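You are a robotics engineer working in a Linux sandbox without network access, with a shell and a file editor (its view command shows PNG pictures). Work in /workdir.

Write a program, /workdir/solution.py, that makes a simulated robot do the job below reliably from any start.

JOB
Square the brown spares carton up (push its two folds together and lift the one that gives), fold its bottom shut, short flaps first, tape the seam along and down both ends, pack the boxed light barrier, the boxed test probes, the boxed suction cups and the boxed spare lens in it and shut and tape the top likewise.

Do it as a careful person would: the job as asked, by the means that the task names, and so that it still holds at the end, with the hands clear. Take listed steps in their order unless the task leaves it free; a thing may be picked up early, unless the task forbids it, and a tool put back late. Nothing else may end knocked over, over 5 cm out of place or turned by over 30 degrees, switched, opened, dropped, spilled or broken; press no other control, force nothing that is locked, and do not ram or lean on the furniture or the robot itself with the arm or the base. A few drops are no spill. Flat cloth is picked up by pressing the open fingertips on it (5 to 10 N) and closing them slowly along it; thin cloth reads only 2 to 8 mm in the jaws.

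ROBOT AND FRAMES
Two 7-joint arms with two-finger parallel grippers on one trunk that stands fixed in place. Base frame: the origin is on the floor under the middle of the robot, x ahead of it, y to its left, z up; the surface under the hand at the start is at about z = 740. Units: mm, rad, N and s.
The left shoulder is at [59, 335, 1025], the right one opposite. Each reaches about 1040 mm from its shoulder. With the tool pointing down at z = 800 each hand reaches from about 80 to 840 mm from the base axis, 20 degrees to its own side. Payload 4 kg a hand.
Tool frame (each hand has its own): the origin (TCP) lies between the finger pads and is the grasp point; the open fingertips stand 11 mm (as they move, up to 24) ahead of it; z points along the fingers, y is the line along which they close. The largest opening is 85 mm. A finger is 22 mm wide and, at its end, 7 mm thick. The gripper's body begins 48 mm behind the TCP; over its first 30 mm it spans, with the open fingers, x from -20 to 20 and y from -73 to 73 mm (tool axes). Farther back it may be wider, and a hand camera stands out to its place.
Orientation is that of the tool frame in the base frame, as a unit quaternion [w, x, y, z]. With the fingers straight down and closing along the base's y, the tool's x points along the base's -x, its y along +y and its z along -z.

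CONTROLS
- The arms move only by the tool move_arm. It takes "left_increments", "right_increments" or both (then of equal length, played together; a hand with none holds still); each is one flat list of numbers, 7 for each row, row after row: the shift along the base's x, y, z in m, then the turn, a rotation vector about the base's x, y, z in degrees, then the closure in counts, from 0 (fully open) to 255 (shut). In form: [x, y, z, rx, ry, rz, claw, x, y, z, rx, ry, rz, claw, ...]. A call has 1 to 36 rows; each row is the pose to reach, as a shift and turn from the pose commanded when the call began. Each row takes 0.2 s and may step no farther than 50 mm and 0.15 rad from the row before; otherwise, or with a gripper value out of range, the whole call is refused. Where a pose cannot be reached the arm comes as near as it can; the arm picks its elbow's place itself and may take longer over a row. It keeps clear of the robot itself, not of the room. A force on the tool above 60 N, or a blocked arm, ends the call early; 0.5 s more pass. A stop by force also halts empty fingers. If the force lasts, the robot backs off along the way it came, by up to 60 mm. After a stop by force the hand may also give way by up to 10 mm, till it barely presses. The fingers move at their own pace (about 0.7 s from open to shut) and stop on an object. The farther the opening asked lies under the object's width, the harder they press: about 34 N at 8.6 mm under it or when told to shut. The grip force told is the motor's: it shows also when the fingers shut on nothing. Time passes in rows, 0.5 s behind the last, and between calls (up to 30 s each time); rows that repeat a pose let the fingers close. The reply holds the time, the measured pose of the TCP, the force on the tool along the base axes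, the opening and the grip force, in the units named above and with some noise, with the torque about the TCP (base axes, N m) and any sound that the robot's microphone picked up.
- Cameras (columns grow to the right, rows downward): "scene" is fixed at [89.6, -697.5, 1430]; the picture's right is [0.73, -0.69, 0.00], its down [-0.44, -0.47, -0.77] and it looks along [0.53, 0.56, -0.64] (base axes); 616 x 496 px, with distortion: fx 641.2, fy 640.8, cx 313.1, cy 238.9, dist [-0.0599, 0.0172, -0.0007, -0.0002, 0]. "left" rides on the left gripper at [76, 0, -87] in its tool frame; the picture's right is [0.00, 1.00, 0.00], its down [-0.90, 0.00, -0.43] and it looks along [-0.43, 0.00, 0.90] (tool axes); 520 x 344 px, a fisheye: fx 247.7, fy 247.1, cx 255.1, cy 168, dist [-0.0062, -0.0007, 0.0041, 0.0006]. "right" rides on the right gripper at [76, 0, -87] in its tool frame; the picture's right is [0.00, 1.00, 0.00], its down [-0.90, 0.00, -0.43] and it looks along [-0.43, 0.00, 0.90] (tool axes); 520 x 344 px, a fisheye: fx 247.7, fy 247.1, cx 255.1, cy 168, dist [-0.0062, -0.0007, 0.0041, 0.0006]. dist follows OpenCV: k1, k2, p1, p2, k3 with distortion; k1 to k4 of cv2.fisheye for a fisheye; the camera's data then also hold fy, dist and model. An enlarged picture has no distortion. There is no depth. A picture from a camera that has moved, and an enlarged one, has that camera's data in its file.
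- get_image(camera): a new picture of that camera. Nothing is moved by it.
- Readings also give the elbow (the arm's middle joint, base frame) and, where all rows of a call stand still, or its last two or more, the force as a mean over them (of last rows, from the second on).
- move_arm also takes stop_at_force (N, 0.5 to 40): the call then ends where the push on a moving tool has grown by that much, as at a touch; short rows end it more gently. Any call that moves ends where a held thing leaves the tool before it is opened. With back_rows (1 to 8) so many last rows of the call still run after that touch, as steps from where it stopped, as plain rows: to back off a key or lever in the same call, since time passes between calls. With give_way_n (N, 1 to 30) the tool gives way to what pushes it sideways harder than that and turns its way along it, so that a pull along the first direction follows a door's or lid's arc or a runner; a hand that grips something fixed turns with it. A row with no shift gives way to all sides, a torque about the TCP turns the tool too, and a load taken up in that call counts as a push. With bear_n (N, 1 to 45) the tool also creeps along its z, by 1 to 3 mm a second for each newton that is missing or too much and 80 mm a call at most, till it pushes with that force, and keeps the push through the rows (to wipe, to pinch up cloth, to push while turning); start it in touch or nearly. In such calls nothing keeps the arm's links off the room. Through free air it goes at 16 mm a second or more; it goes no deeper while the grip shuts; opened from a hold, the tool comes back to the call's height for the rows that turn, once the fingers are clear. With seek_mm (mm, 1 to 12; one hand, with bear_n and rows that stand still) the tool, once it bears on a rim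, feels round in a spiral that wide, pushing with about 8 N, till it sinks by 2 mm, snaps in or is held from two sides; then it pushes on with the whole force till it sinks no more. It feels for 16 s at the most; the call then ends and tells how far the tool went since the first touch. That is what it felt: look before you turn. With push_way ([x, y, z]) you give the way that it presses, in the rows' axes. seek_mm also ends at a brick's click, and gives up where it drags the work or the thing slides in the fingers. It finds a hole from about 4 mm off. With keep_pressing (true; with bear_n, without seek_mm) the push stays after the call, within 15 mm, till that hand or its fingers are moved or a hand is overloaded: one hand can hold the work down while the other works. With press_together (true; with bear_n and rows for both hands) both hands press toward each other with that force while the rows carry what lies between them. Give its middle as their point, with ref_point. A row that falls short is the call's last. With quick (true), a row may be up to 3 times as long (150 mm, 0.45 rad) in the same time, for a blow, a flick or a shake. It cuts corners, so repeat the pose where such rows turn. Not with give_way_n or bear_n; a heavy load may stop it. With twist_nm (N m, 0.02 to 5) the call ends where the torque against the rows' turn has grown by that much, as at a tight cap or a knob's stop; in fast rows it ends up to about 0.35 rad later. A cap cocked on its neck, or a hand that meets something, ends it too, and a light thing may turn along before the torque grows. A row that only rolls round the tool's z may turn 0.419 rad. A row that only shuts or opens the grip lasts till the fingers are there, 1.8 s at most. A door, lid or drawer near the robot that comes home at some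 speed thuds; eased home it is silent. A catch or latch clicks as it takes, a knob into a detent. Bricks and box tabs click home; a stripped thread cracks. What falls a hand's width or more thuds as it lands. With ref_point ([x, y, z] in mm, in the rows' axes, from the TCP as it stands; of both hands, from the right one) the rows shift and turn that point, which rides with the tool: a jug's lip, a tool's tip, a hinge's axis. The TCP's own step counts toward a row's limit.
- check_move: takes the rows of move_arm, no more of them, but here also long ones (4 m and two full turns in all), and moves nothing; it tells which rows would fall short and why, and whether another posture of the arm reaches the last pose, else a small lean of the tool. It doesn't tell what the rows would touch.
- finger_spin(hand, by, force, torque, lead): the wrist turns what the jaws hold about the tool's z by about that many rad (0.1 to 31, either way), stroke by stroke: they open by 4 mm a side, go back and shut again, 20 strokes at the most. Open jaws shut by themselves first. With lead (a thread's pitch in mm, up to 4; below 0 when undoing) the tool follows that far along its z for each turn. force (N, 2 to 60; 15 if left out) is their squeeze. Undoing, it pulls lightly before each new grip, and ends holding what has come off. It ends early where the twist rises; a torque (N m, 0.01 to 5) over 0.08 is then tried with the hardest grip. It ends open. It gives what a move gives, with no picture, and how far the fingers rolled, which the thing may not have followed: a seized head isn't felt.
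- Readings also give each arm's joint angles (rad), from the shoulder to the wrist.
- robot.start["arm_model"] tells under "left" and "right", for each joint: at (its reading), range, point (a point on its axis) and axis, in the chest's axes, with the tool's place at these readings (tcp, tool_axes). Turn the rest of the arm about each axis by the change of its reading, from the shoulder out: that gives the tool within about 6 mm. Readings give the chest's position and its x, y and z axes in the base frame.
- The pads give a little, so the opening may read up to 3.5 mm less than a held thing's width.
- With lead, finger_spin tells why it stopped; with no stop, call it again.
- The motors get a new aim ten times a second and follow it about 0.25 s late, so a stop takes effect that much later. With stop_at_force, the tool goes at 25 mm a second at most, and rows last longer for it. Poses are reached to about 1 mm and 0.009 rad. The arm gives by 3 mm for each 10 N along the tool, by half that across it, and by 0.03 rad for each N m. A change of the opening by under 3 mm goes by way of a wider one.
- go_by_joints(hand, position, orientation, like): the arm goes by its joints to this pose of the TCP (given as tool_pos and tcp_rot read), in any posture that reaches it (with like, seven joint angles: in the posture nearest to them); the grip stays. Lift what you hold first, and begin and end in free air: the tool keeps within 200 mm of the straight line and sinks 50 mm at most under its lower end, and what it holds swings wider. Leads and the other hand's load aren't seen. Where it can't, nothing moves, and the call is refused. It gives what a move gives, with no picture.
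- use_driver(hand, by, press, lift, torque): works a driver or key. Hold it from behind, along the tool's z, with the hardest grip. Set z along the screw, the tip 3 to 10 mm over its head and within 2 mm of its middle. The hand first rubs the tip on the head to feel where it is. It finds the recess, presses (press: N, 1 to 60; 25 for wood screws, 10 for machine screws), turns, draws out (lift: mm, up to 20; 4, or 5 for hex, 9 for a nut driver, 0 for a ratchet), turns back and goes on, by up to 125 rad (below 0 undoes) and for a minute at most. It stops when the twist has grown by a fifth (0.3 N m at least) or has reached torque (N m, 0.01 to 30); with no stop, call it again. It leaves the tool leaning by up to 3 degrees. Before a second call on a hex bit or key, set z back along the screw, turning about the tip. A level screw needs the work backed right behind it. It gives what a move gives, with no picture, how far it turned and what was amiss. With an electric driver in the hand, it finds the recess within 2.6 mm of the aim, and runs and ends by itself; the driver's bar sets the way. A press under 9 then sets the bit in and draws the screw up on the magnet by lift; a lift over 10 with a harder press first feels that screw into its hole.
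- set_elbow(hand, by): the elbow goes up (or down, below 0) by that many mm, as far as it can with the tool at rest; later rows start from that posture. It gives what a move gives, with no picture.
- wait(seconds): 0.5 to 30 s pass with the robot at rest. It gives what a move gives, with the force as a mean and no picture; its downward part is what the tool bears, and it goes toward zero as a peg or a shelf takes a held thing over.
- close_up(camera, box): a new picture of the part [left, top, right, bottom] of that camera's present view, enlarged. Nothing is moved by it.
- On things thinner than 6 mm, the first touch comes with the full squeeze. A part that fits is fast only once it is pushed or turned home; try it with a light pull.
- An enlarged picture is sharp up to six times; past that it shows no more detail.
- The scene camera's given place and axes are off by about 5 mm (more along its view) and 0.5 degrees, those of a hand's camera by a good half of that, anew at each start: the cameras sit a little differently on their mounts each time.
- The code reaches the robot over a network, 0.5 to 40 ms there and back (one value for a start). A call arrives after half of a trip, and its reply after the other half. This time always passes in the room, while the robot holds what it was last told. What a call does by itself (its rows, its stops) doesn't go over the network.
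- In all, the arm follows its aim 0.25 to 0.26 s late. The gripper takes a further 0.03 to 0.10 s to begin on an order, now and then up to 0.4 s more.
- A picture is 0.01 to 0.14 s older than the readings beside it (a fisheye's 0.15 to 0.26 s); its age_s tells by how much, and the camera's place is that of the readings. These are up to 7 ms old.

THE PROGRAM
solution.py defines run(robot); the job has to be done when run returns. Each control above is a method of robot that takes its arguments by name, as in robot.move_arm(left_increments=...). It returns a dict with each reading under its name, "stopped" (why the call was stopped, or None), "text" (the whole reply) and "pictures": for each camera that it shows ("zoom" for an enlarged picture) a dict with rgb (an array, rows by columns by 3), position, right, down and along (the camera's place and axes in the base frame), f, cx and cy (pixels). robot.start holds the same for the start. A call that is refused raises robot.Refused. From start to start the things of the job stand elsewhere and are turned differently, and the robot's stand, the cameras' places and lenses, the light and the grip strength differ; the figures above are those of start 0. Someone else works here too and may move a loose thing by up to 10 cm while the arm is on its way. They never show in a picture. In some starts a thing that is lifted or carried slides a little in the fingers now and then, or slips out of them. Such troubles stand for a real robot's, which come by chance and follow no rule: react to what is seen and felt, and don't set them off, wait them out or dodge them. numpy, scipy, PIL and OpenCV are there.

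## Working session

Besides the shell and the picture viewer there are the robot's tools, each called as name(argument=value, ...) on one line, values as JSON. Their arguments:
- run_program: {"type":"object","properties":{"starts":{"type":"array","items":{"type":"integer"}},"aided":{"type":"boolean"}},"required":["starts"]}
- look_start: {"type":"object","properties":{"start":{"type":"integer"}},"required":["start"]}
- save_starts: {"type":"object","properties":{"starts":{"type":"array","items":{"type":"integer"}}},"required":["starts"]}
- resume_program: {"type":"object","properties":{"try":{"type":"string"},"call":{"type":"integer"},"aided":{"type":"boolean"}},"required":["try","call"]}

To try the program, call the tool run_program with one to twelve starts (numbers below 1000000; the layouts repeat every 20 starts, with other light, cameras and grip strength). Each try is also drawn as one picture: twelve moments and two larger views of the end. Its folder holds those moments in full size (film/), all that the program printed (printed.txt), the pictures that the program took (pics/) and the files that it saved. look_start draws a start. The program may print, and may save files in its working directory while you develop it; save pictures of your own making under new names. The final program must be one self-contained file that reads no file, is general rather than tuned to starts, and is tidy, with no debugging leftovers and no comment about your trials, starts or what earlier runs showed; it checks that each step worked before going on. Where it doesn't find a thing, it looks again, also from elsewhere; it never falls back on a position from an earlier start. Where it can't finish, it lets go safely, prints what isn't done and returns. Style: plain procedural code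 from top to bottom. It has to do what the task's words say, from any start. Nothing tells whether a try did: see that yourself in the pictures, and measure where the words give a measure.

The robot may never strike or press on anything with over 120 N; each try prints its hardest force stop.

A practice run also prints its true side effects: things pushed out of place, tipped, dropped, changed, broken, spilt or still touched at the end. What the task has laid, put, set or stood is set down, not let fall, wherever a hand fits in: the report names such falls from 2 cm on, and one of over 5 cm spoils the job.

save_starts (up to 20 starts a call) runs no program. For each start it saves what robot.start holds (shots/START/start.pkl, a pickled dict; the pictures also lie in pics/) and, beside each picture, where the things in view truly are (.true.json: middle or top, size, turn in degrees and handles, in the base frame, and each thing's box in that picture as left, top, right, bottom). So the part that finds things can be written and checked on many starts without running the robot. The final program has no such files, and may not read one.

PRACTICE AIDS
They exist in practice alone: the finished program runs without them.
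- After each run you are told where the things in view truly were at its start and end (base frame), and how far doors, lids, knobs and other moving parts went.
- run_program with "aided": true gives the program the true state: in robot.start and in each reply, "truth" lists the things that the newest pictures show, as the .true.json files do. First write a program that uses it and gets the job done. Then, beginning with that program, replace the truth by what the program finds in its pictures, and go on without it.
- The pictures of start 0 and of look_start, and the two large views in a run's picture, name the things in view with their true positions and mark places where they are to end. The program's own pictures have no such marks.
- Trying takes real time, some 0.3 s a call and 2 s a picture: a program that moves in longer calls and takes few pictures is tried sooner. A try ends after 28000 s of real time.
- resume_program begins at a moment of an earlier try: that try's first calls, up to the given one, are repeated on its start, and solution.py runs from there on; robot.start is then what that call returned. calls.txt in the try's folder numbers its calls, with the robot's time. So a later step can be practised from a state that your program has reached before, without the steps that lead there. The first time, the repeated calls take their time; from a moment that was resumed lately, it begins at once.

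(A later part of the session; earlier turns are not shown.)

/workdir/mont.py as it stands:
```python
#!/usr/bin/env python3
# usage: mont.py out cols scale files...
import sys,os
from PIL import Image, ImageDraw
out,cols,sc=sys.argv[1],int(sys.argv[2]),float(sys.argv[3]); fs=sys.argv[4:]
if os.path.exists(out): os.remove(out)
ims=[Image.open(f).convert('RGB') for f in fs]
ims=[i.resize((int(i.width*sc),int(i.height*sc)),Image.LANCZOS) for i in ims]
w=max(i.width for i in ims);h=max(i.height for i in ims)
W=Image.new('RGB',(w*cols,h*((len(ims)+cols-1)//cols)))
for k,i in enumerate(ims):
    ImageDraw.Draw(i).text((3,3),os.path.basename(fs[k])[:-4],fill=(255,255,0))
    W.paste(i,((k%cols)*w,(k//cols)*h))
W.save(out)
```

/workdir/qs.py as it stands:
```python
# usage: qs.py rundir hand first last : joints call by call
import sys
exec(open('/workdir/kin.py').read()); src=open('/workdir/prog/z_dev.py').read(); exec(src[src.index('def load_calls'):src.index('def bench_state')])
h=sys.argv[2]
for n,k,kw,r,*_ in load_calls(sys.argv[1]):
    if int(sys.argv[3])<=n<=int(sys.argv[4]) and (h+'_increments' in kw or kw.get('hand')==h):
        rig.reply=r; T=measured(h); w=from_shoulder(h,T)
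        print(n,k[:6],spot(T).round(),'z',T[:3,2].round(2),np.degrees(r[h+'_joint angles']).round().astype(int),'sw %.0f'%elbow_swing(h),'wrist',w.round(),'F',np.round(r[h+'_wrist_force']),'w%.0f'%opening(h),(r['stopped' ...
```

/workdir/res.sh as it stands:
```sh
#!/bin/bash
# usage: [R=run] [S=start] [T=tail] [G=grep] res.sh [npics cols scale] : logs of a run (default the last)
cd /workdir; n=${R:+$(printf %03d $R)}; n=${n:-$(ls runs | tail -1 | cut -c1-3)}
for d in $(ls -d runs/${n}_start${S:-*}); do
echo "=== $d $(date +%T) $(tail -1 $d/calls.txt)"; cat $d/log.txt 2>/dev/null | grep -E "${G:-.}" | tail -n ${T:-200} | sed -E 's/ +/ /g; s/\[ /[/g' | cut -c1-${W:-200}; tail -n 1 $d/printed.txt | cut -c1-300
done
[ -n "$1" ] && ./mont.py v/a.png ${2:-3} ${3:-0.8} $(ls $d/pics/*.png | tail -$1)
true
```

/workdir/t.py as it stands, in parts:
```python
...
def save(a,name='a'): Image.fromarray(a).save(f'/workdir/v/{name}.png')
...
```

```bash
cd /workdir; G='STEP|start|corner|middle|alone|steady|edge|last wall|torn|tape |TAPED|FAILED|stop|REFUSED|OFF|  q |press|felt|held' W=190 ./res.sh
```

```text
=== runs/056_start17 12:33:28 228 548.2 s get_image
STEP find the things
 fit t29 tape gun [392. -512.] 10.0 q9.00 err [3. 4.] 0.0
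 fit t38 tape gun [391. -519.] 9.8 q0.99 err [1.7 -3.2] -0.2
 fit t53 tape gun [389. -515.] 9.8 q0.91 err [0.5 0.9] -0.2
STEP square the carton up
 stop: stopped in row 6 (left hand): the force on the tool changed by as much as was asked; the commanded pose now lies on the row's line, as far along as the tool got F [0.2 0.2 0.5] [-0.3 
STEP fold the bottom shut
held t319 #133 [392, -225, 861] -75.0 90 bb=90 bt=3 fb=90 ft=-3 lb=90 lw=89 rb=90 F [-3.3 1.8 15.2] [-0.2 -0.9 -0.3] w 56 85 
STEP tape the bottom
 fit t332 tape gun [390. -517.] 9.8 q0.99 err [0.7 -1.2] -0.2
 fit t357 tape gun [390. -521.] 14.8 q0.99 err [1.1 -0.6] -0.2
 q [41 32 8 119 -115 42 -35] [-56 4 19 123 -49 63 -63]
 press right 1.6 [0.5 -3.9 -3.6]
 press right 0.6 [1.3 -4.7 -2.6]
start 42 t384 #164 F [-2.9 2.3 22.5] [0.5 -3.6 -4.7] w 65 22 {'rip': 1}
corner t395 #166 F [-1.7 2.2 21.9] [0.9 -1. 5.6] w 68 22 {'rip': 3}
 press right -0.8 [0.9 -1. 5.6]
middle t399 #167 F [-2.2 2.1 22.8] [0.5 -2.4 5.3] w 72 22 {'rip': 2}
 q middle [41 33 8 119 -117 42 -33] [-18 -18 -36 122 3 25 -4]
 felt [-0.3 1.2 0. ] [-0.1 0.5 -3.2]
alone t412 #171 F [-0.5 0.1 0. ] [1. -1.3 5.4] w 75 22 {'rip': 2}
steady t420 #173 F [-1. 4.8 22.9] [-0.3 -1. 3.5] w 57 22 
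 q [8 69 -57 60 -5 56 -94] [-60 -15 -115 111 50 50 -58]
edge t430 #175 F [-0.4 0.1 21.7] [-1.3 4.2 -3.8] w 61 22 {'rip': 2}
 press right 2.6 [-1.3 4.2 -3.8]
 press right 2.1 [-1.7 4.6 -3.6]
 press right 1.6 [-1.7 5.1 -4.7]
 press right 1.1 [-1.4 5.7 -3.1]
last wall t436 #179 F [0.8 -1.8 21.7] [-0.3 1.1 -4.1] w 66 22 {'rip': 1}
torn t441 #180 F [0.7 0.1 23.4] [0.5 0.2 -4.5] w 70 22 {'snap': 1}
 q raised [-17 53 -62 51 -10 92 -95] [-73 33 -33 82 -44 74 55]
 stop: stopped in row 7 (right hand): the force on the tool changed by as much as was asked; the commanded pose now lies on the row's line, as far along as the tool got F [0.7 0.1 -0.7] [0.5
 q [-17 53 -62 51 -10 92 -95] [-62 21 14 134 -69 52 -32]
 fit t473 tape gun [392. -521.] 14.4 q1.00 err [0.5 -1.3] -0.6
 tape right [4 12 19 27 32 38 42 46 50 54 57 59 85] [39 36 35 35 37 39 -1 0]
 tape left [3 69 69 71 73 74 75 77 77 78 78 80 80] [45 45 47 57 1 -1 1 -1]
 TAPED False
STEP turn the carton over
 stop: stopped in row 4 (left hand): the held thing left the tool; the commanded pose is now the measured one F [-0.4 -0.1 -0.5] [0.4 -0.1 0. ]
 stop: stopped in row 10 (right hand): the held thing left the tool; the commanded pose is now the measured one F [-0.7 3.5 -1.1] [-0.8 -1.9 -1.1]
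 stop: stopped in row 24 (right hand): the force on the tool passed its limit at 63 N (the readings are from after the stop); the commanded pose is now the measured one F [-0.1 7.1 2.6] [0.7
FAILED t548 #228 [457, -189, 742] -90.0 0 bb=90 fb=90 lb=90 lw=88 rb=90 F [-0.1 7.1 2.6] [0.7 -6.7 6. ] w 45 46 
 q stopped in row 24 (right hand): the force on the tool passed its limit at 63 N (the readings are from after the stop); the commanded pose is now the measured one [24 66 18 63 -71 97 -97] 
Stopped: stopped in row 24 (right hand): the force on the tool passed its limit at 63 N (the readings are from after the stop); the commanded pose is now the measured one. Not done: turn the carton over, pack the boxes, fold the top shut, tape the top.
=== runs/056_start19 12:33:28 377 857.1 s get_image
STEP find the things
 fit t26 tape gun [544. -460.] 10.0 q9.00 err [5. 6.] 0.0
 fit t36 tape gun [541. -471.] 9.8 q0.95 err [2.2 -5.2] -0.2
 fit t50 tape gun [542. -463.] 9.4 q0.76 err [3.1 3.2] -0.6
STEP square the carton up
 stop: stopped in row 6 (left hand): the force on the tool changed by as much as was asked; the commanded pose now lies on the row's line, as far along as the tool got F [0.8 0.2 1.5] [1.2 -
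 stop: stopped in row 6 (left hand): the force on the tool changed by as much as was asked; the commanded pose now lies on the row's line, as far along as the tool got F [-0.4 0. -0.3] [0.5 
STEP fold the bottom shut
held t341 #147 [391, -222, 861] -74.0 90 bb=90 bt=3 fb=90 ft=-3 lb=90 lw=88 rb=90 F [-3.2 0.5 15.5] [0.3 0.8 -0.5] w 56 85 
STEP tape the bottom
 fit t355 tape gun [543. -467.] 9.7 q0.97 err [4.2 -0.5] -0.3
 q [41 32 9 120 -117 42 -34] [-18 7 26 121 -60 41 -84]
 press right 2.1 [1.9 -3.5 -4.3]
 press right 1.5 [1.1 -4.4 -4.5]
start 42 t383 #165 F [0. 1.7 20.9] [1. -3.8 -4.9] w 65 22 {'rip': 2}
corner t394 #167 F [-2.1 1.4 22. ] [-0.4 -0.2 -3.4] w 69 22 {'rip': 1}
 press right 7.3 [-0.4 -0.2 -3.4]
 press right 1.8 [0.3 0.3 2.1]
middle t399 #169 F [-1.3 0.4 22.1] [-0.5 -0.3 3.9] w 73 22 {'rip': 2}
 q middle [41 33 8 119 -118 42 -32] [-12 -16 -34 122 12 24 -13]
 felt [-0.5 1.6 -3.7] [-0.4 -0.1 -4.1]
alone t413 #173 F [0.4 0.2 0.1] [-0.3 -0.9 3.1] w 75 22 {'rip': 3}
steady t419 #175 F [-1.1 2.1 22.1] [0.6 0.2 3.5] w 57 22 
 q [7 68 -56 61 -6 55 -94] [-74 -11 -135 111 57 55 -65]
 stop: stopped in row 1 (left hand): the held thing left the tool; the commanded pose is now the measured one F [-0.6 0.2 -0.1] [0. -0.7 -1.1]
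edge t430 #178 F [-0.7 0.9 22.3] [-0.2 1.2 -4.1] w 61 22 {'rip': 1}
 press right 5.3 [-0.2 1.2 -4.1]
 press right 3.9 [-1. 2.4 -3.5]
 press right 2.9 [-1.1 3.4 -3.5]
 press right 0.7 [-1.4 5.6 -3.7]
last wall t436 #182 F [2.1 -0.3 22.7] [0.6 0.8 -3. ] w 65 22 {'rip': 1}
torn t440 #183 F [0.9 -0.5 22.6] [0.9 -0.1 -4.7] w 69 22 {'snap': 1}
 q raised [-19 52 -60 53 -12 90 -94] [-64 31 -19 81 -50 80 59]
 stop: stopped in row 7 (right hand): the force on the tool changed by as much as was asked; the commanded pose now lies on the row's line, as far along as the tool got F [-0.1 -0.6 0.9] [0.
 q [-19 52 -60 53 -12 90 -94] [-53 24 -16 131 -97 25 -39]
 fit t478 tape gun [547. -467.] 9.2 q0.97 err [4.2 -0.9] -0.8
 tape right [4 15 27 35 44 49 54 58 61 61 63 65 68] [51 60 55 53 52 57 9 0]
 tape left [87 69 68 71 73 74 75 76 77 78 79 81 81] [64 41 0 0 1 0 0 -1]
 TAPED False
STEP turn the carton over
STEP pack the boxes
 stop: stopped in row 6 (left hand): the force on the tool changed by as much as was asked; the commanded pose now lies on the row's line, as far along as the tool got F [-0.1 0.1 0.4] [-0.1
 stop: stopped in row 5 (left hand): the force on the tool changed by as much as was asked; the commanded pose now lies on the row's line, as far along as the tool got F [-0.2 -0.3 0.6] [-0.
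 stop: stopped in row 35 (left hand): the force on the tool changed by as much as was asked; the commanded pose now lies on the row's line, as far along as the tool got F [0.2 -0.5 0.8] [-0.
 stop: stopped in row 36 (left hand): the force on the tool changed by as much as was asked; the commanded pose now lies on the row's line, as far along as the tool got F [-0.2 -0.2 -0.5] [-
STEP fold the top shut
held t787 #345 [524, -173, 792] -81.0 90 bb=90 bt=90 fb=90 ft=90 lb=90 lt=90 lw=88 rb=90 rt=90 F [-2.8 0.6 15.4] [0.9 1. 0.4] w 56 85 
STEP tape the top
 fit t801 tape gun [547. -467.] 9.2 q0.97 err [4.1 -1.1] -0.8
 q [30 43 2 118 -113 48 -22] [-18 7 26 121 -60 41 -85]
 press right 1.2 [0.6 -4.8 -5. ]
start 42 t830 #363 F [-4.4 5.2 24.9] [0.9 -3.2 -4.9] w 63 22 {'rip': 1, 'snap': 1}
 press right 2.5 [0.9 -3.4 -4.4]
 press right 1.3 [1.5 -4.6 -3.5]
start 48 t839 #367 F [-3.8 4.4 23.4] [0.9 -4.6 -5.6] w 73 22 {'rip': 2, 'snap': 1}
 press right 2.0 [1.6 -3.8 -4.6]
 press right 1.2 [0.7 -4.8 -4.1]
start 35 t847 #371 F [-1.1 2.4 22.8] [-0.6 -5. -4.7] w 81 22 {'rip': 2, 'snap': 1}
 press right 2.4 [1.2 -3.5 -4. ]
 press right 0.8 [1. -5.1 -3.4]
start 55 t856 #375 F [-1.1 0.8 21.3] [1.3 -5.6 -3.7] w 85 22 {'rip': 1, 'snap': 1}
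FAILED t857 #377 [523, -169, 792] -81.0 90 bb=90 bt=90 ft=90 lt=90 lw=88 rb=90 rt=90 F [-2.1 0.2 21.4] [-0.4 0.3 -4.5] w 85 22 {'rip': 1}
 q the tape does not stick [30 44 1 117 -114 47 -21] [-67 48 -15 109 -64 65 89]
Stopped: the tape does not stick. Not done: tape the top.
=== runs/056_start41 12:33:28 372 808.2 s get_image
STEP find the things
 fit t26 tape gun [492. -552.] 10.0 q9.00 err [3. 14.] 0.0
 fit t35 tape gun [492. -571.] 10.1 q0.99 err [2.9 -4.6] 0.1
 fit t49 tape gun [488. -562.] 9.8 q0.93 err [-0.6 4.2] -0.2
STEP square the carton up
 stop: stopped in row 6 (left hand): the force on the tool changed by as much as was asked; the commanded pose now lies on the row's line, as far along as the tool got F [-0.4 0.3 0.6] [0.2 
 stop: stopped in row 6 (left hand): the force on the tool changed by as much as was asked; the commanded pose now lies on the row's line, as far along as the tool got F [0.8 0.2 0.7] [0.3 0
 stop: stopped in row 6 (left hand): the force on the tool changed by as much as was asked; the commanded pose now lies on the row's line, as far along as the tool got F [-0.9 1.2 0.3] [-0.1
STEP fold the bottom shut
held t305 #142 [391, -221, 861] -75.0 90 bb=90 bt=2 fb=90 ft=-3 lb=90 lw=88 rb=90 F [-2.3 0.6 15.8] [0.4 0.3 0. ] w 56 85 
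STEP tape the bottom
 fit t317 tape gun [490. -566.] 10.2 q0.99 err [1.3 0.1] 0.2
 q [39 32 8 119 -114 43 -35] [-48 13 13 114 -56 54 -74]
 press right 0.6 [0.8 -5.3 -3.3]
start 42 t343 #159 F [-1.3 -0.4 18.4] [1.8 -2.7 -3.9] w 78 22 
 press right 1.4 [1.7 -4.2 -4.2]
start 48 t351 #162 F [-1.7 1.2 22.2] [1.5 -3.6 -5. ] w 73 22 {'rip': 1}
corner t363 #164 F [-1.5 0.8 20.9] [0.5 0.2 1.6] w 76 22 {'rip': 2}
 press right 2.4 [0.5 0.2 1.6]
 press right -0.5 [0.2 -0.1 4.5]
middle t368 #166 F [-2.8 2.7 22.3] [1.2 -1.8 3.6] w 81 22 {'rip': 2}
 q middle [39 33 7 118 -115 42 -34] [3 -14 -25 122 27 27 -29]
 felt [0. 0. -1.2] [0.1 0.1 -4. ]
alone t383 #170 F [-0.4 0. -1. ] [0.5 -0.1 4.3] w 83 22 {'rip': 2}
steady t388 #172 F [-0.8 4.6 21.6] [-0.1 -0.4 4.2] w 58 22 
 q [8 69 -57 59 -4 57 -94] [46 10 -28 111 65 71 -74]
edge t397 #174 F [1.1 0.9 22.6] [-1.4 1.9 -3.8] w 61 22 {'rip': 2}
 press right 4.4 [-1.4 1.9 -3.8]
 press right 3.0 [-0.6 3.5 -4.4]
 press right 0.4 [-1.7 5.9 -2.9]
last wall t403 #177 F [2.1 -2.7 20.8] [-0.9 1.8 -3.7] w 65 22 {'rip': 1}
torn t407 #178 F [0.7 -1.5 21.3] [0. 0.2 -4.4] w 69 22 {'snap': 1}
 q raised [-17 53 -61 50 -11 93 -94] [117 -28 169 83 -53 84 63]
 REFUSED right 0 it found no way there; nothing moved
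 q [-17 53 -61 50 -11 93 -94] [117 -28 169 83 -53 84 63]
 REFUSED right 15 it found no way there; nothing moved
 q [-17 53 -61 50 -11 93 -94] [117 -28 169 83 -53 84 63]
 REFUSED right -15 it found no way there; nothing moved
 q [-17 53 -61 50 -11 93 -94] [117 -28 169 83 -53 84 63]
 stop: stopped in row 1 (right hand): the held thing left the tool; the commanded pose is now the measured one F [0. 0.2 0.9] [-2.2 -0.5 4.3]
 stop: stopped in row 1 (right hand): the force on the tool changed by as much as was asked; the commanded pose now lies on the row's line, as far along as the tool got F [-0.2 0.1 -0.3] [0.
 q [-17 53 -61 50 -11 93 -94] [89 -25 144 122 -53 32 -65]
 fit t441 tape gun [503. -576.] 12.5 q1.00 err [1.3 -0.1] 0.5
 tape right [4 15 23 30 35 42 48 52 56 59 62 65 74] [44 43 39 51 1 0 1 2]
 tape left [79 71 72 74 74 77 77 79 80 78 80 81 83] [53 47 51 49 0 1 0 0]
 TAPED True
STEP turn the carton over
STEP pack the boxes
 stop: stopped in row 6 (left hand): the force on the tool changed by as much as was asked; the commanded pose now lies on the row's line, as far along as the tool got F [-0.3 0. 1.1] [0.4 0
 stop: stopped in row 5 (left hand): the force on the tool changed by as much as was asked; the commanded pose now lies on the row's line, as far along as the tool got F [-0.2 0. 0.6] [-0.3 
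 stop: stopped in row 35 (left hand): the force on the tool changed by as much as was asked; the commanded pose now lies on the row's line, as far along as the tool got F [0.9 -0.5 1.6] [-0.
 stop: stopped in row 36 (left hand): the force on the tool changed by as much as was asked; the commanded pose now lies on the row's line, as far along as the tool got F [0. -0.6 0.4] [0. -
STEP fold the top shut
held t742 #344 [529, -175, 792] -82.0 90 bb=90 bt=90 fb=90 ft=90 lb=90 lt=90 lw=88 rb=90 rt=90 F [-1.6 1.3 15.3] [0. 0.3 0.2] w 56 85 
STEP tape the top
 fit t755 tape gun [503. -576.] 12.4 q1.00 err [1.4 -0. ] 0.4
 q [28 43 1 117 -109 48 -24] [-53 15 7 109 -53 54 -76]
 press right 0.5 [1.9 -5.8 -3.7]
start 42 t781 #362 F [-3.3 2.9 24.5] [-0.1 -3.3 -4.2] w 63 22 
 press right 2.2 [1. -4.2 -3.5]
 press right 1.3 [0.6 -5.2 -3.4]
start 48 t790 #366 F [-1.9 1.5 22.5] [1.1 -4.6 -4.7] w 73 22 {'snap': 1, 'rip': 1}
 press right 3.7 [0.1 -2.8 -4.6]
 press right 1.1 [0.5 -5.4 -3.9]
start 35 t799 #370 F [-2.8 1.3 22.2] [1. -4. -4.5] w 81 22 {'snap': 1, 'rip': 1}
 press right 1.0 [0.6 -5.5 -4. ]
start 55 t807 #373 F [-3.6 3.4 22.6] [0.6 -4.4 -5.5] w 85 22 {'snap': 1, 'rip': 1}
FAILED t808 #375 [527, -169, 792] -82.0 90 bt=90 ft=90 lt=90 lw=88 rb=90 rt=90 F [-3.2 3.1 22.6] [0.2 -0.1 -5.4] w 85 22 
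 q the tape does not stick [28 44 0 116 -110 47 -23] [-67 47 -16 110 -64 64 89]
Stopped: the tape does not stick. Not done: tape the top.
=== runs/056_start9 12:33:28 228 485.7 s get_image
STEP find the things
 fit t27 tape gun [440. -616.] 0.0 q9.00 err [1. 0.] -10.0
 fit t35 tape gun [444. -616.] 9.6 q0.98 err [4.6 -0.1] -0.4
 fit t50 tape gun [437. -618.] 9.7 q0.92 err [-2. -2.4] -0.3
STEP square the carton up
 stop: stopped in row 6 (left hand): the force on the tool changed by as much as was asked; the commanded pose now lies on the row's line, as far along as the tool got F [0.1 1.9 0. ] [0.8 -
 stop: stopped in row 6 (left hand): the force on the tool changed by as much as was asked; the commanded pose now lies on the row's line, as far along as the tool got F [0. 0.3 0.5] [0.5 -0
 stop: stopped in row 6 (left hand): the force on the tool changed by as much as was asked; the commanded pose now lies on the row's line, as far along as the tool got F [0.9 0.9 1.1] [0.6 -
 stop: stopped in row 6 (left hand): the force on the tool changed by as much as was asked; the commanded pose now lies on the row's line, as far along as the tool got F [-0.6 -0.2 0. ] [0. 
STEP fold the bottom shut
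held t420 #195 [407, -236, 861] -67.0 90 bb=90 bt=3 fb=90 ft=-3 lb=90 lw=88 rb=90 F [-2.2 0.6 14.3] [-0.1 0.1 0.2] w 56 85 
STEP tape the bottom
 fit t431 tape gun [440. -617.] 9.5 q0.98 err [1.4 -1.3] -0.5
 q [45 30 7 123 -133 37 -27] [-65 15 6 110 -51 60 -70]
 press right 1.6 [2.4 -4. -4. ]
 press right 0.9 [1.6 -5.1 -4.6]
start 42 t457 #213 F [-4.3 3.9 22. ] [1.5 -3.8 -4.2] w 66 22 
 press right 2.8 [0.8 -3.3 -4.3]
 press right 1.6 [1.3 -4.4 -3.2]
 press right 1.5 [2.2 -4.2 -3.6]
start 48 t467 #218 F [-1.9 1.3 20.1] [1.5 -4. -4.8] w 74 22 
 press right 1.8 [1.7 -4. -3.9]
 press right 1.7 [1.8 -4.1 -3.2]
 press right 1.3 [1.9 -4.5 -4.2]
start 35 t476 #223 F [-2.9 3.3 20.9] [1.3 -3.9 -4.8] w 82 22 
 press right 0.0 [2.1 -5.8 -4.1]
start 55 t485 #226 F [-2.2 1.5 22.7] [1.8 -4.4 -4.6] w 86 22 
FAILED t486 #228 [412, -232, 861] -63.0 90 bb=90 fb=90 lb=90 lw=88 rb=90 F [-2. 0.8 21.2] [-0.4 0.3 -3.3] w 86 22 
 q the tape does not stick [45 32 8 122 -135 38 -25] [-54 50 -13 81 -56 80 66]
Stopped: the tape does not stick. Not done: tape the bottom, turn the carton over, pack the boxes, fold the top shut, tape the top.
```

View /workdir/runs/056_start17/film.png

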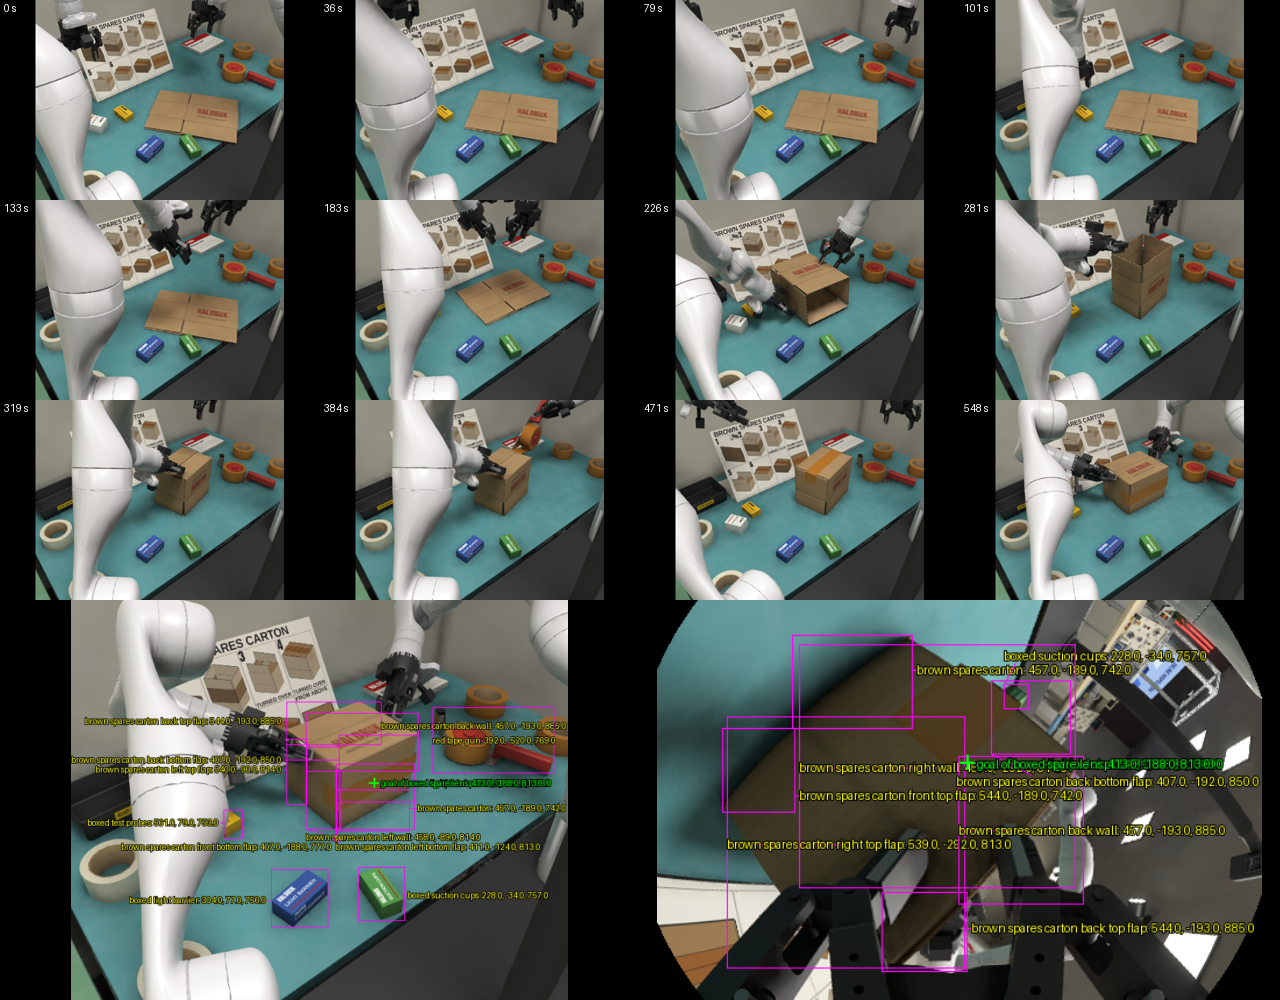

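```bash
cd /workdir; diff <(sed -n '/^def rolling/,/^def tape(/p' prog_055/c_steps.py) /dev/null | cut -c3- | head -130; python3 qs.py runs/056_start17 right 212 228; python3 qs.py runs/056_start17 left 212 228
```

```text
118d0
def rolling(along, height, lean, facing=0.0, push=0.0):
    """The tool's pose with the roller's axle at a place in the seam's plane.

    lean is the handle's angle and facing that of the carton's face, both from the vertical toward
    the right. The hand goes as much farther as the gun gives when it pushes on that face.
    """
    give = push * np.array([0.45 * cos(facing - lean), -1.35 * sin(facing - lean), 0])
    return at(0, along, height) @ turn(X, lean) @ rotated(np.c_[-Z, -Y, -X]) @ at(*give - ROLLER) @ GUN_GRASP


def on_top(along, lean, push=8):
    return rolling(along, LID + 12, lean, 0, push)


def on_wall(side, height, lean, push=6):
    return rolling(side * 115, height, lean, -side * 90, push)


def round_edge(side, slope, lean, push=5):
    return rolling(side * (99 + 16 * sin(slope)), LID - 4 + 16 * cos(slope), lean, -side * slope, push)


def roll(carton, poses, **options):
    """Moves the gun while the left hand holds the carton."""
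    loosen("left")
    move(np.linalg.inv(carton) @ rig.aim["left"] @ at(z=1), poses, carton, **options)


def start_tape(carton, weight):
    """Sticks the tape's end on the right wall; returns the carton's frame as felt there."""
    for lean in (42, 48, 35, 55):
        roll(carton, [rolling(-128, -10, lean)] + [on_wall(-1, -5, lean)] * 3, step=[20, 5, 5, 5])
        carton = press("right", carton[:3, 1], 6, 0.8, weight) @ carton
        rig.sounds = []
        dev.heard = 0  #dev
        roll(carton, on_wall(-1, 32, lean), step=5)
        state('start %d' % lean)  #dev
        if "rip" in rig.sounds and "snap" not in rig.sounds:
            return carton
        move(right=rolling(-128, 32, lean), frame=carton, step=9)
    raise Failure("the tape does not stick")


def tape_over_top(carton, weight):
    """Rolls over the first edge to the middle of the seam; returns the carton's frame as felt on top."""
    path = [round_edge(-1, slope, slope * 0.6 - 12) for slope in sweep(90, 0, 7.5)]
    roll(carton, path + [on_top(-78, -12)] * 3, step=6)
    state('corner')  #dev
    carton = press("right", -Z, 8, 0.5, weight) @ carton
    rig.sounds = []
    dev.heard = 0  #dev
    roll(carton, on_top(15, -10), step=9)
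    state('middle')  #dev
    if "rip" not in rig.sounds:
        raise Failure("the tape has come off")
    return carton


def steadying(lift):
    """The left hand behind the gun, reaching over the carton from its far side."""
    return at(40, -15, LID + lift) @ turn(Z, -40) @ from_left(55) @ at(-11, 0, -20)


def change_hold(carton):
    """The left hand lets the gun pass and takes hold behind it, with its elbow out of the right arm's way."""
    hold = np.linalg.inv(carton) @ rig.aim["left"]
    loosen("left")
    move([at(z=27) @ hold, at(40, 70, 47) @ hold, at(110, 145) @ steadying(60)], frame=carton, step=[8, 30, 45])
    state('let go'); joints()  #dev
    set_opening("left", 56)
    go_by_joints("left", rig.aim["left"], 55)
    move(right=on_top(80, -30), frame=carton, step=9)
    state('alone'); joints()  #dev
    move([steadying(25), steadying(-12)], frame=carton, step=[45, 7])
    state('steady'); joints()  #dev
    raise_elbow("right")
    state('raised'); joints()  #dev


def tape_last_wall(carton, weight):
    """Rolls over the last edge and down the left wall, and cuts the tape there."""
    path = [round_edge(1, slope, -30 - slope / 4) for slope in sweep(0, 90, 10)]
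    roll(carton, path + [on_wall(1, 35, -53)] * 3, step=5)
    state('edge')  #dev
    carton = press("right", -carton[:3, 1], 6, 0.8, weight) @ carton
    rig.sounds = []
    dev.heard = 0  #dev
    roll(carton, on_wall(1, -18, -53), step=5)
    state('last wall')  #dev
    for lean in (-44, -38, -32, -26, -20):
        blade = 25 * cos(lean) + 11.5 * sin(lean)
        roll(carton, rolling(103 + max(blade, 12), -18, lean, -90, 5), step=5, swing=0.06)
        state('cut %d' % lean)  #dev
        if "snap" in rig.sounds:
            break
    roll(carton, [at(0, 30, 10) @ np.linalg.inv(carton) @ rig.aim["right"], rolling(160, 130, -20)], step=[8, 30])


def run_tape(carton):
    """Runs one strip up the right end, along the seam and down the left end, and cuts it."""
    move(right=rolling(-190, 90, 42), frame=carton)
    go_by_joints("right", rig.aim["right"], 8)
    move(right=[rolling(-135, -10, 42)] * 4, frame=carton)
    weight = force("right")
    felt = tape_over_top(start_tape(carton, weight), weight)
    log('   felt', spot(felt) - spot(carton), weight)  #dev
    change_hold(felt)
    tape_last_wall(felt, weight)
    loosen("left")
    move([steadying(25), at(110, 245) @ steadying(200)], frame=carton, step=[8, 45])
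    state('free', 'scene')  #dev
    move(right=rolling(-190, 130, 40), frame=carton)
    joints('via')  #dev
    raise_elbow("right")
    joints('raised')  #dev


def tape(middle):
215 go_by_ [ 516. -378. 1040.] z [-0.2  0.7 -0.7] [-23  41   5  64 -34 108 -44] sw -3 wrist [ 523. -249.  235.] F [-0. -0.  0.] w85 
216 move_a [ 516. -378. 1036.] z [-0.2  0.7 -0.7] [-23  42   5  64 -34 108 -44] sw -3 wrist [ 524. -250.  230.] F [ 1. -0. -0.] w44 
217 move_a [ 511. -362.  903.] z [-0.2  0.7 -0.7] [-22  49   5  77 -34  91 -34] sw -2 wrist [ 520. -235.   95.] F [-0.  1. -1.] w44 
218 move_a [ 502. -333.  869.] z [-0.2  0.7 -0.7] [-20  48   5  84 -36  82 -33] sw -2 wrist [ 504. -203.   66.] F [  9. -17.   1.] w45 
219 move_a [ 497. -329.  877.] z [-0.1  0.7 -0.7] [-21  45   5  90 -38  78 -34] sw -3 wrist [ 477. -203.   76.] F [ 0. -0.  0.] w51 stopped in row 4 (left hand): the held thing left the tool; 
220 move_a [ 484. -316.  871.] z [ 0.   0.7 -0.7] [-23  41   5 102 -47  69 -34] sw -3 wrist [ 420. -198.   65.] F [  0. -16.   9.] w45 
221 move_a [ 482. -337.  866.] z [-0.   0.7 -0.7] [-25  43   6  99 -45  72 -32] sw -3 wrist [ 423. -221.   58.] F [-0. -1.  0.] w48 
222 move_a [ 460. -316.  864.] z [ 0.5  0.7 -0.5] [-63  48 -32 131 -77  37  44] sw 24 wrist [ 243. -194.   -3.] F [  0. -17.   0.] w45 
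223 move_a [ 470. -317.  921.] z [-0.   0.7 -0.7] [-34  36 -13 100 -35  69 -49] sw 8 wrist [ 415. -196.  118.] F [-1. -2. -1.] w44 stopped in row 10 (right hand): the held thing left the tool
224 move_a [ 490. -318.  843.] z [-0.5  0.7 -0.5] [-22  65  -5  65 -28 101 -83] sw 6 wrist [ 585. -202.  -29.] F [  3. -24.  13.] w46 
225 move_a [ 487. -338.  836.] z [-0.5  0.7 -0.5] [-23  66  -4  65 -27 102 -82] sw 4 wrist [ 580. -221.  -33.] F [-1.  0.  0.] w48 
226 move_a [ 454. -316.  833.] z [ 0.5  0.7 -0.5] [-80  71 -58 132 -46   7  20] sw 56 wrist [ 233. -195.  -37.] F [  0. -15.   2.] w45 
227 move_a [ 504. -317.  872.] z [-0.5  0.7 -0.4] [-25  68 -14  58 -24 107 -91] sw 15 wrist [ 607. -207.  -18.] F [ 1. -7.  6.] w46 stopped in row 24 (right hand): the force on the tool passed
214 go_by_ [ 407.  -45. 1040.] z [ 0.2 -0.7 -0.7] [ 78  13  57 117 -71  45 -84] sw -14 wrist [ 279. -173.  234.] F [-0.  0. -0.] w85 
216 move_a [ 407.  -45. 1036.] z [ 0.2 -0.7 -0.7] [ 78  14  57 118 -72  45 -83] sw -15 wrist [ 280. -173.  229.] F [ 0. -0.  0.] w44 
217 move_a [410. -60. 905.] z [ 0.2 -0.7 -0.7] [  63   31   42  127 -105   49  -49] sw -21 wrist [ 283. -187.   98.] F [-1.  1. -1.] w44 
218 move_a [422. -94. 868.] z [ 0.2 -0.7 -0.7] [  63   39   39  122 -110   49  -48] sw -23 wrist [ 298. -222.   63.] F [-9. 19.  7.] w45 
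219 move_a [441. -83. 873.] z [ 0.1 -0.7 -0.7] [  58   39   39  117 -100   54  -50] sw -24 wrist [ 338. -210.   72.] F [-0. -0. -0.] w44 stopped in row 4 (left hand): the held thing left the tool; 
220 move_a [487. -64. 871.] z [ 0.  -0.7 -0.7] [ 47  45  38 104 -89  66 -49] sw -26 wrist [ 425. -180.   64.] F [-3. 20. 10.] w46 
221 move_a [482. -44. 867.] z [ 0.  -0.7 -0.7] [ 45  45  39 107 -89  68 -45] sw -26 wrist [ 421. -159.   60.] F [0. 1. 0.] w48 
222 move_a [461. -64. 865.] z [ 0.5 -0.7 -0.5] [  72   54   51  136 -147   73   15] sw -37 wrist [ 242. -186.   -3.] F [-0. 16.  0.] w45 
223 move_a [475. -63. 919.] z [ 0.  -0.7 -0.7] [ 45  37  33 104 -79  61 -58] sw -19 wrist [ 415. -183.  116.] F [-1.  4. -1.] w44 stopped in row 10 (right hand): the held thing left the tool
224 move_a [491. -66. 843.] z [-0.5 -0.7 -0.5] [ 28  66  25  69 -74  96 -93] sw -21 wrist [ 587. -182.  -31.] F [ 2. 20. 10.] w45 
225 move_a [485. -44. 837.] z [-0.5 -0.7 -0.5] [ 27  65  25  72 -72  96 -90] sw -21 wrist [ 579. -161.  -34.] F [-0. -0.  1.] w48 
226 move_a [453. -67. 833.] z [ 0.5 -0.7 -0.5] [  69   57   43  136 -154   76   21] sw -34 wrist [ 233. -187.  -37.] F [-0. 17.  1.] w45 
227 move_a [507. -69. 872.] z [-0.5 -0.7 -0.4] [ 24  66  18  63 -71  97 -97] sw -15 wrist [ 605. -177.  -15.] F [-0.  7.  3.] w45 stopped in row 24 (right hand): the force on the tool passed
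```

```bash
cd /workdir; cat tp.py; python3 tp.py runs/056_start19 358 376; grep -nE "start|STEP" runs/050_start42/log.txt | cut -c1-160
```

```text
# usage: tp.py rundir first last : the roller in the true carton's frame, call by call
import sys,pickle
exec(open('/workdir/u.py').read()); exec(open('/workdir/prog/c_steps.py').read())
np.set_printoptions(precision=1,suppress=True,linewidth=200)
def load(p):
    o=[]; f=open(p,'rb')
    try:
        while 1: o.append(pickle.load(f))
    except EOFError: return o
def pose_of(r,h):
    w,x,y,z=r[h+'_tcp_rot']; return at(*r[h+'_tool_pos'])@rotated(Rotation.from_quat([x,y,z,w]).as_matrix())
def frame_of(truth):
    c=[t for t in truth if t['name']=='brown spares carton']
    if not c or c[0]['tilt']<80: return
    c=c[0]; yaw=wrapped(c['yaw']-10,90)+10; up=c['centre'][2]>830
    return at(*c['centre'][:2],740+(121.5 if up else 54))@turn(Z,yaw)@at(71.5 if up else -71.5,0,0)
src=open('/workdir/prog/z_dev.py').read(); exec(src[src.index('def pose_in'):src.index('def bench_state')])
if __name__=='__main__':
  C=load(sys.argv[1]+'/calls.pkl'); K=None
  A=aims_of(C)
  for n,k,kw,r,*_ in C:
    if r.get('truth') and k=='get_image':
        k2=frame_of(r['truth'])
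        if k2 is not None:
            K=k2
            if int(sys.argv[2])<=n<=int(sys.argv[3]): print(n,'carton',spot(K),'%.1f'%heading(K))
    if K is not None and int(sys.argv[2])<=n<=int(sys.argv[3]) and 'right_tcp_rot' in r and k!='get_image':
        G=np.linalg.inv(K)@pose_of(r,'right')@np.linalg.inv(GUN_GRASP); p=placed(G,ROLLER); lean=np.degrees(np.arctan2(G[1,0],-G[2,0]))
        Gc=np.linalg.inv(K)@A[n][0]['right']@np.linalg.inv(GUN_GRASP); pc=placed(Gc,ROLLER)
        snd=''.join(l[6:] for l in r['text'].splitlines() if l.startswith('heard:'))
        print(n,k[:4],'cmd %.1f %.1f'%(*pc[1:],),'roller %.0f %.1f %.1f lean %.0f'%(*p,lean),'F',K[:3,:3].T@(np.array(r['right_wrist_force'])+(0,0,4.2)),'w%.1f'%r['right_grip_width'],'L',placed(np.linalg.inv(K)@pose_of(r,'left'),(11,0,20)).round(),(K[:3,:3].T@r['left_wrist_force']).round(),snd)
358 move cmd -344.2 225.0 roller 188 -344.0 222.3 lean 35 F [0.4 0.1 0.6] w21.9 L [-6. 65. 50.] [-2.  2. 16.] 
359 carton [ 453.4 -184.2  794. ] 9.0
360 go_b cmd -190.3 90.0 roller 1 -189.8 90.2 lean 42 F [-0.4  0.3  0.5] w21.9 L [-6. 65. 50.] [-3.  0. 15.] 
361 move cmd -135.3 -10.0 roller 1 -135.4 -10.7 lean 42 F [-0.4 -0.   0.8] w21.9 L [-5. 65. 50.] [-3.  4. 23.] 
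362 move cmd -109.7 -2.3 roller 1 -116.2 -6.4 lean 41 F [-0.2 -4.8 -0.8] w21.9 L [-4. 63. 49.] [-3.  2. 23.]  rip
363 move cmd -109.7 34.7 roller 1 -114.0 31.9 lean 41 F [ 0.4 -3.3 -0.7] w21.9 L [-4. 63. 49.] [-4.  6. 25.]  snap, rip
364 move cmd -128.3 32.0 roller 1 -128.1 31.6 lean 42 F [-0.5 -0.2  0.1] w21.9 L [-4. 63. 49.] [-3.  6. 25.] 
365 move cmd -110.2 -2.3 roller 1 -114.1 -5.0 lean 47 F [ 0.4 -3.5 -0.2] w21.9 L [-4. 62. 48.] [-3.  2. 23.]  snap, rip
366 move cmd -108.2 -2.3 roller 2 -114.1 -6.2 lean 47 F [ 0.8 -4.8  0.7] w21.9 L [-4. 62. 48.] [-3.  2. 23.] 
367 move cmd -108.2 34.7 roller 1 -112.9 31.6 lean 47 F [ 0.2 -4.7 -1.4] w21.9 L [-4. 62. 47.] [-3.  5. 23.]  snap, rip, rip
368 move cmd -126.3 32.0 roller 1 -125.7 31.0 lean 48 F [-0.7  0.6 -0.6] w21.9 L [-4. 62. 47.] [-2.  4. 23.] 
369 move cmd -107.0 -2.5 roller 1 -113.2 -5.1 lean 34 F [ 1.  -4.  -0.4] w21.9 L [-3. 60. 46.] [-1.  2. 22.]  snap, rip
370 move cmd -105.4 -2.5 roller 1 -113.2 -5.9 lean 34 F [-0.1 -4.9  0.1] w21.9 L [-3. 60. 46.] [-2.  2. 22.] 
371 move cmd -105.4 34.5 roller 2 -111.5 30.9 lean 34 F [-1.4 -4.8 -0.5] w21.9 L [-3. 59. 45.] [-1.  3. 23.]  snap, rip, rip
372 move cmd -124.7 32.0 roller 1 -123.8 32.2 lean 35 F [-0.1  0.   0.6] w21.9 L [-3. 59. 45.] [-2.  2. 22.] 
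373 move cmd -107.2 -2.5 roller 1 -111.8 -5.4 lean 54 F [ 0.6 -3.6  0.2] w21.9 L [-3. 58. 44.] [-1.  1. 22.] 
374 move cmd -105.3 -2.5 roller 2 -111.5 -5.4 lean 54 F [ 0.2 -5.2  0.8] w21.9 L [-3. 58. 44.] [-0.  1. 22.]  snap, rip
375 move cmd -105.3 34.5 roller 1 -111.3 29.8 lean 54 F [ 0.4 -5.7  0.5] w21.9 L [-3. 58. 44.] [-1.  1. 21.]  snap, rip
376 move cmd -122.8 32.0 roller -1 -122.8 32.0 lean 55 F [-0.3  0.4 -0.3] w21.9 L [-3. 58. 44.] [-2.  1. 21.]  rip
1:STEP find the things
17:STEP square the carton up
35:STEP fold the bottom shut
45:STEP tape the bottom
55:start 55  t262 #155  F [-1.9  2.4 14. ] [ 1.1 -5.2 -4.8] w 65 22 {'rip': 1}
98:STEP turn the carton over
109:STEP pack the boxes
151:STEP fold the top shut
162:STEP tape the top
170:start 55  t686 #384  F [-4.6  5.4 17.6] [ 0.6 -4.8 -4.4] w 62 22 {'rip': 1, 'snap': 1}
```

View /workdir/runs/056_start19/film.png

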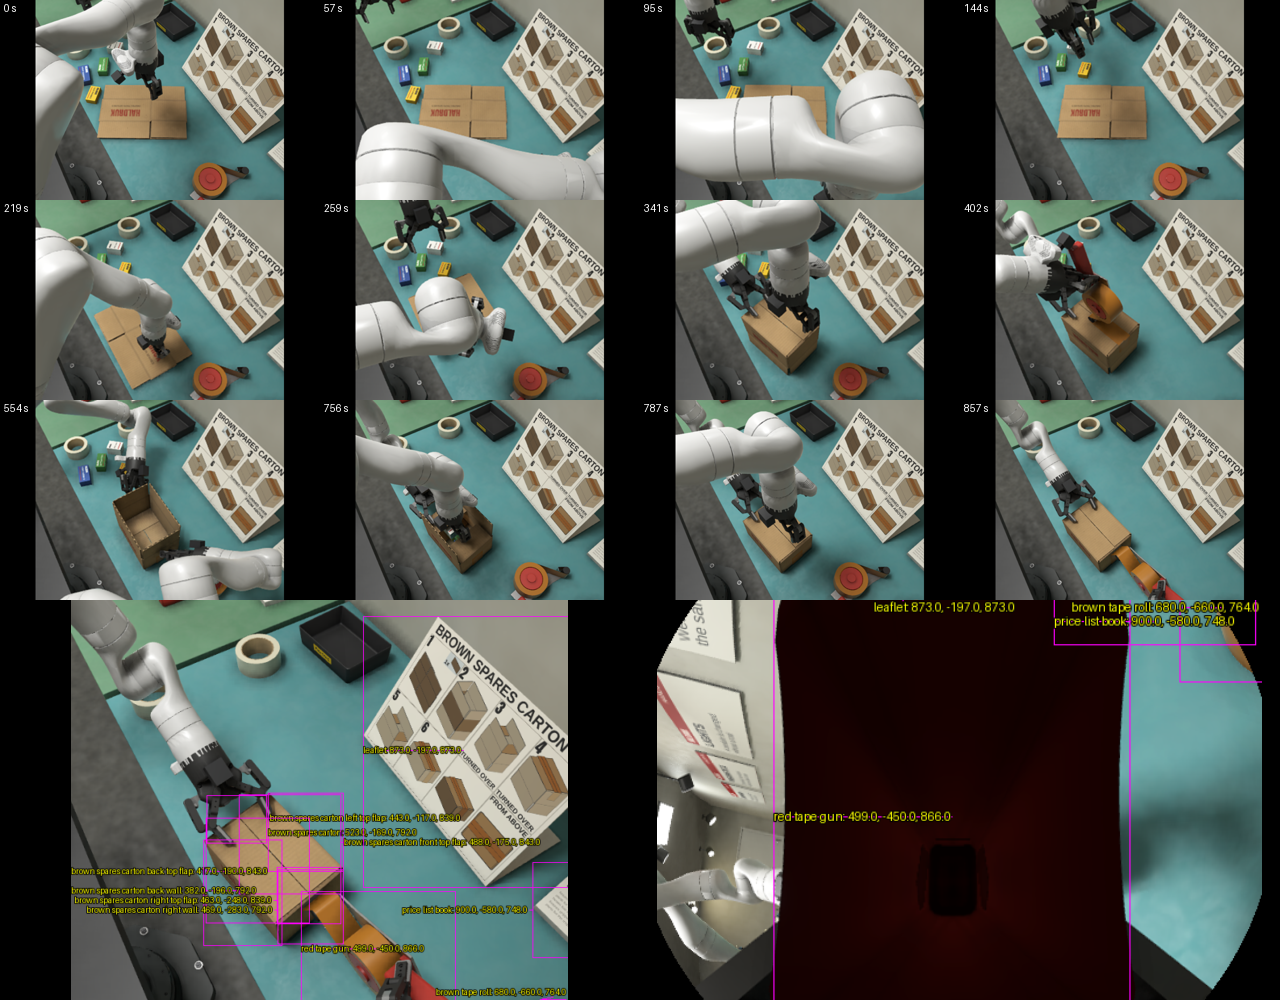

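```bash
cd /workdir; ls runs/056_start19/pics | tail -5; ls runs/056_start41/pics | tail -3; python3 - <<'EOF'
from PIL import Image
import glob
a=Image.open(sorted(glob.glob('runs/056_start19/pics/*scene.png'))[-1]); b=Image.open(sorted(glob.glob('runs/056_start41/pics/*scene.png'))[-1]); c=Image.open(sorted(glob.glob('runs/056_start9/pics/*scene.png'))[-1])
o=Image.new('RGB',(1500,500)); o.paste(a.crop((200,300,400,496)).resize((500,490),Image.LANCZOS),(0,0)); o.paste(b.resize((500,403)),(500,0)); o.paste(c.resize((500,403)),(1000,0)); o.save('v/a.png')
EOF
python3 tp.py runs/056_start41 358 376;  python3 tp.py runs/056_start9 208 228
```

```text
395_right.png
400_right.json
400_right.png
419_scene.json
419_scene.png
399_right.png
417_scene.json
417_scene.png
358 carton [ 458.2 -185.   794. ] 8.0
359 go_b cmd -190.4 90.0 roller 2 -190.6 89.7 lean 42 F [-0.3 -0.1 -0.1] w22.1 L [-6. 71. 50.] [-3.  2. 15.] 
360 move cmd -135.4 -10.0 roller 1 -137.9 -10.3 lean 42 F [ 0.5 -0.5  1.3] w22.1 L [-6. 71. 49.] [-4.  5. 25.] 
361 move cmd -109.7 -2.3 roller 3 -118.9 -7.0 lean 40 F [ 1.1 -6.   0.5] w22.1 L [-6. 70. 49.] [-1.  5. 25.]  rip
362 move cmd -109.7 34.7 roller 2 -113.9 32.3 lean 41 F [-0.6 -3.3  0. ] w22.1 L [-5. 69. 49.] [-3.  3. 24.] 
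363 move cmd -128.4 32.0 roller 1 -127.9 32.5 lean 42 F [-0.1 -0.4 -0.5] w22.1 L [-5. 69. 49.] [-3.  4. 24.] 
364 move cmd -110.3 -2.3 roller 1 -114.3 -5.0 lean 47 F [ 0.4 -4.3  0.7] w22.1 L [-6. 68. 48.] [-3.  3. 22.] 
365 move cmd -108.5 -2.3 roller 2 -114.2 -5.3 lean 47 F [-0.1 -5.2  0.8] w22.1 L [-6. 68. 48.] [-3.  2. 22.] 
366 move cmd -108.5 34.7 roller 1 -113.4 31.4 lean 47 F [ 0.4 -4.7 -0.5] w22.1 L [-6. 67. 47.] [-2.  2. 22.]  snap, rip
367 move cmd -126.6 32.0 roller 1 -126.6 31.0 lean 48 F [ 0.1  0.6 -0.4] w22.1 L [-6. 67. 47.] [-3.  2. 22.] 
368 move cmd -107.3 -2.5 roller 1 -112.7 -4.7 lean 34 F [-0.3 -2.8 -0.4] w22.1 L [-5. 65. 46.] [-1.  1. 22.]  snap
369 move cmd -104.4 -2.5 roller 1 -112.7 -6.0 lean 33 F [-0.3 -5.4  0.3] w22.1 L [-5. 65. 46.] [-1.  2. 23.]  rip
370 move cmd -104.4 34.5 roller 1 -110.8 31.5 lean 34 F [ 0.4 -4.1 -0.3] w22.1 L [-5. 65. 45.] [-3.  2. 22.]  snap, rip
371 move cmd -123.7 32.0 roller 1 -123.0 32.0 lean 35 F [ 0.2 -0.9  0.5] w22.1 L [-5. 65. 45.] [-3.  2. 22.] 
372 move cmd -106.2 -2.5 roller 2 -112.3 -7.4 lean 54 F [-0.2 -5.5  0.2] w22.1 L [-6. 64. 45.] [-2.  1. 23.]  snap, rip
373 move cmd -106.2 34.5 roller 2 -112.1 29.5 lean 54 F [-0.  -4.4 -1.3] w22.1 L [-5. 64. 44.] [-3.  4. 23.]  snap, rip
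374 move cmd -123.7 32.0 roller 1 -123.2 31.5 lean 55 F [ 0.2 -0.1 -1.2] w22.1 L [-5. 64. 44.] [-3.  4. 23.] 
375 carton [ 456.2 -179.   794. ] 8.0
208 carton [ 472.8 -208.1  861.5] 23.0
209 go_b cmd -192.1 90.0 roller 1 -192.8 90.2 lean 42 F [ 0.3 -0.9  0. ] w22.0 L [-6. 77. 52.] [-0.  1. 13.] 
210 move cmd -137.1 -10.0 roller 2 -136.3 -10.7 lean 42 F [-0.1 -0.2 -0.3] w22.0 L [-6. 76. 51.] [-3.  4. 23.] 
211 move cmd -111.4 -2.3 roller 1 -117.8 -5.5 lean 41 F [ 0.6 -4.6  0.2] w22.0 L [-7. 75. 50.] [-2.  3. 21.] 
212 move cmd -110.2 -2.3 roller 1 -117.5 -6.0 lean 41 F [-0.5 -5.3 -0.4] w22.0 L [-7. 75. 50.] [-2.  3. 21.] 
213 move cmd -110.2 34.7 roller 1 -113.1 32.9 lean 41 F [-0.1 -4.1  0. ] w22.0 L [-7. 74. 50.] [-2.  5. 22.] 
214 move cmd -128.8 32.0 roller 1 -128.5 31.6 lean 42 F [ 0.  -0.2 -0.5] w22.0 L [-7. 74. 50.] [-2.  3. 23.] 
215 move cmd -110.7 -2.3 roller 1 -113.5 -4.4 lean 47 F [-0.6 -3.4 -0.1] w22.0 L [-7. 73. 49.] [-1.  2. 21.] 
216 move cmd -108.5 -2.3 roller 1 -113.6 -6.0 lean 47 F [-0.5 -4.6  1. ] w22.0 L [-7. 73. 49.] [-1.  2. 21.] 
217 move cmd -107.2 -2.3 roller 1 -113.3 -5.8 lean 47 F [ 0.4 -4.7  0.6] w22.0 L [-7. 73. 49.] [-2.  2. 21.] 
218 move cmd -107.2 34.7 roller 0 -111.4 31.3 lean 47 F [-0.2 -4.3 -0.6] w22.0 L [-6. 73. 48.] [-1.  2. 20.] 
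219 move cmd -125.3 32.0 roller 1 -125.5 31.0 lean 48 F [-0.  -0.3  0.2] w22.0 L [-6. 73. 48.] [-1.  3. 21.] 
220 move cmd -106.0 -2.5 roller 1 -111.3 -4.9 lean 34 F [ 0.  -4.3  0.3] w22.0 L [-7. 72. 48.] [-1.  3. 19.] 
221 move cmd -104.5 -2.5 roller 1 -111.1 -5.0 lean 34 F [ 0.1 -4.5  1. ] w22.0 L [-7. 72. 48.] [-1.  3. 20.] 
222 move cmd -103.1 -2.5 roller 1 -110.7 -5.2 lean 33 F [-0.  -4.9  0. ] w22.0 L [-7. 72. 48.] [-2.  3. 20.] 
223 move cmd -103.1 34.5 roller 1 -108.6 32.2 lean 34 F [-0.3 -4.1 -0.6] w22.0 L [-6. 71. 47.] [-1.  4. 21.] 
224 move cmd -122.4 32.0 roller 0 -122.2 32.2 lean 35 F [-0.2  1.  -0.2] w22.0 L [-6. 71. 47.] [-2.  4. 21.] 
225 move cmd -105.0 -2.5 roller 3 -111.3 -5.5 lean 54 F [-0.3 -6.2  0.1] w22.0 L [-6. 69. 47.] [-1.  1. 20.] 
226 move cmd -105.0 34.5 roller 2 -110.2 31.1 lean 54 F [-0.1 -4.8 -0.4] w22.0 L [-6. 69. 46.] [-1.  2. 23.] 
227 move cmd -122.4 32.0 roller 2 -122.0 32.0 lean 55 F [-0.3  0.4  0.9] w22.0 L [-6. 69. 46.] [-2.  2. 21.] 
228 carton [ 475.7 -199.5  861.5] 27.0
```

View /workdir/v/a.png

```text
The path /workdir/v/a.png does not exist. Please provide a valid path.
```

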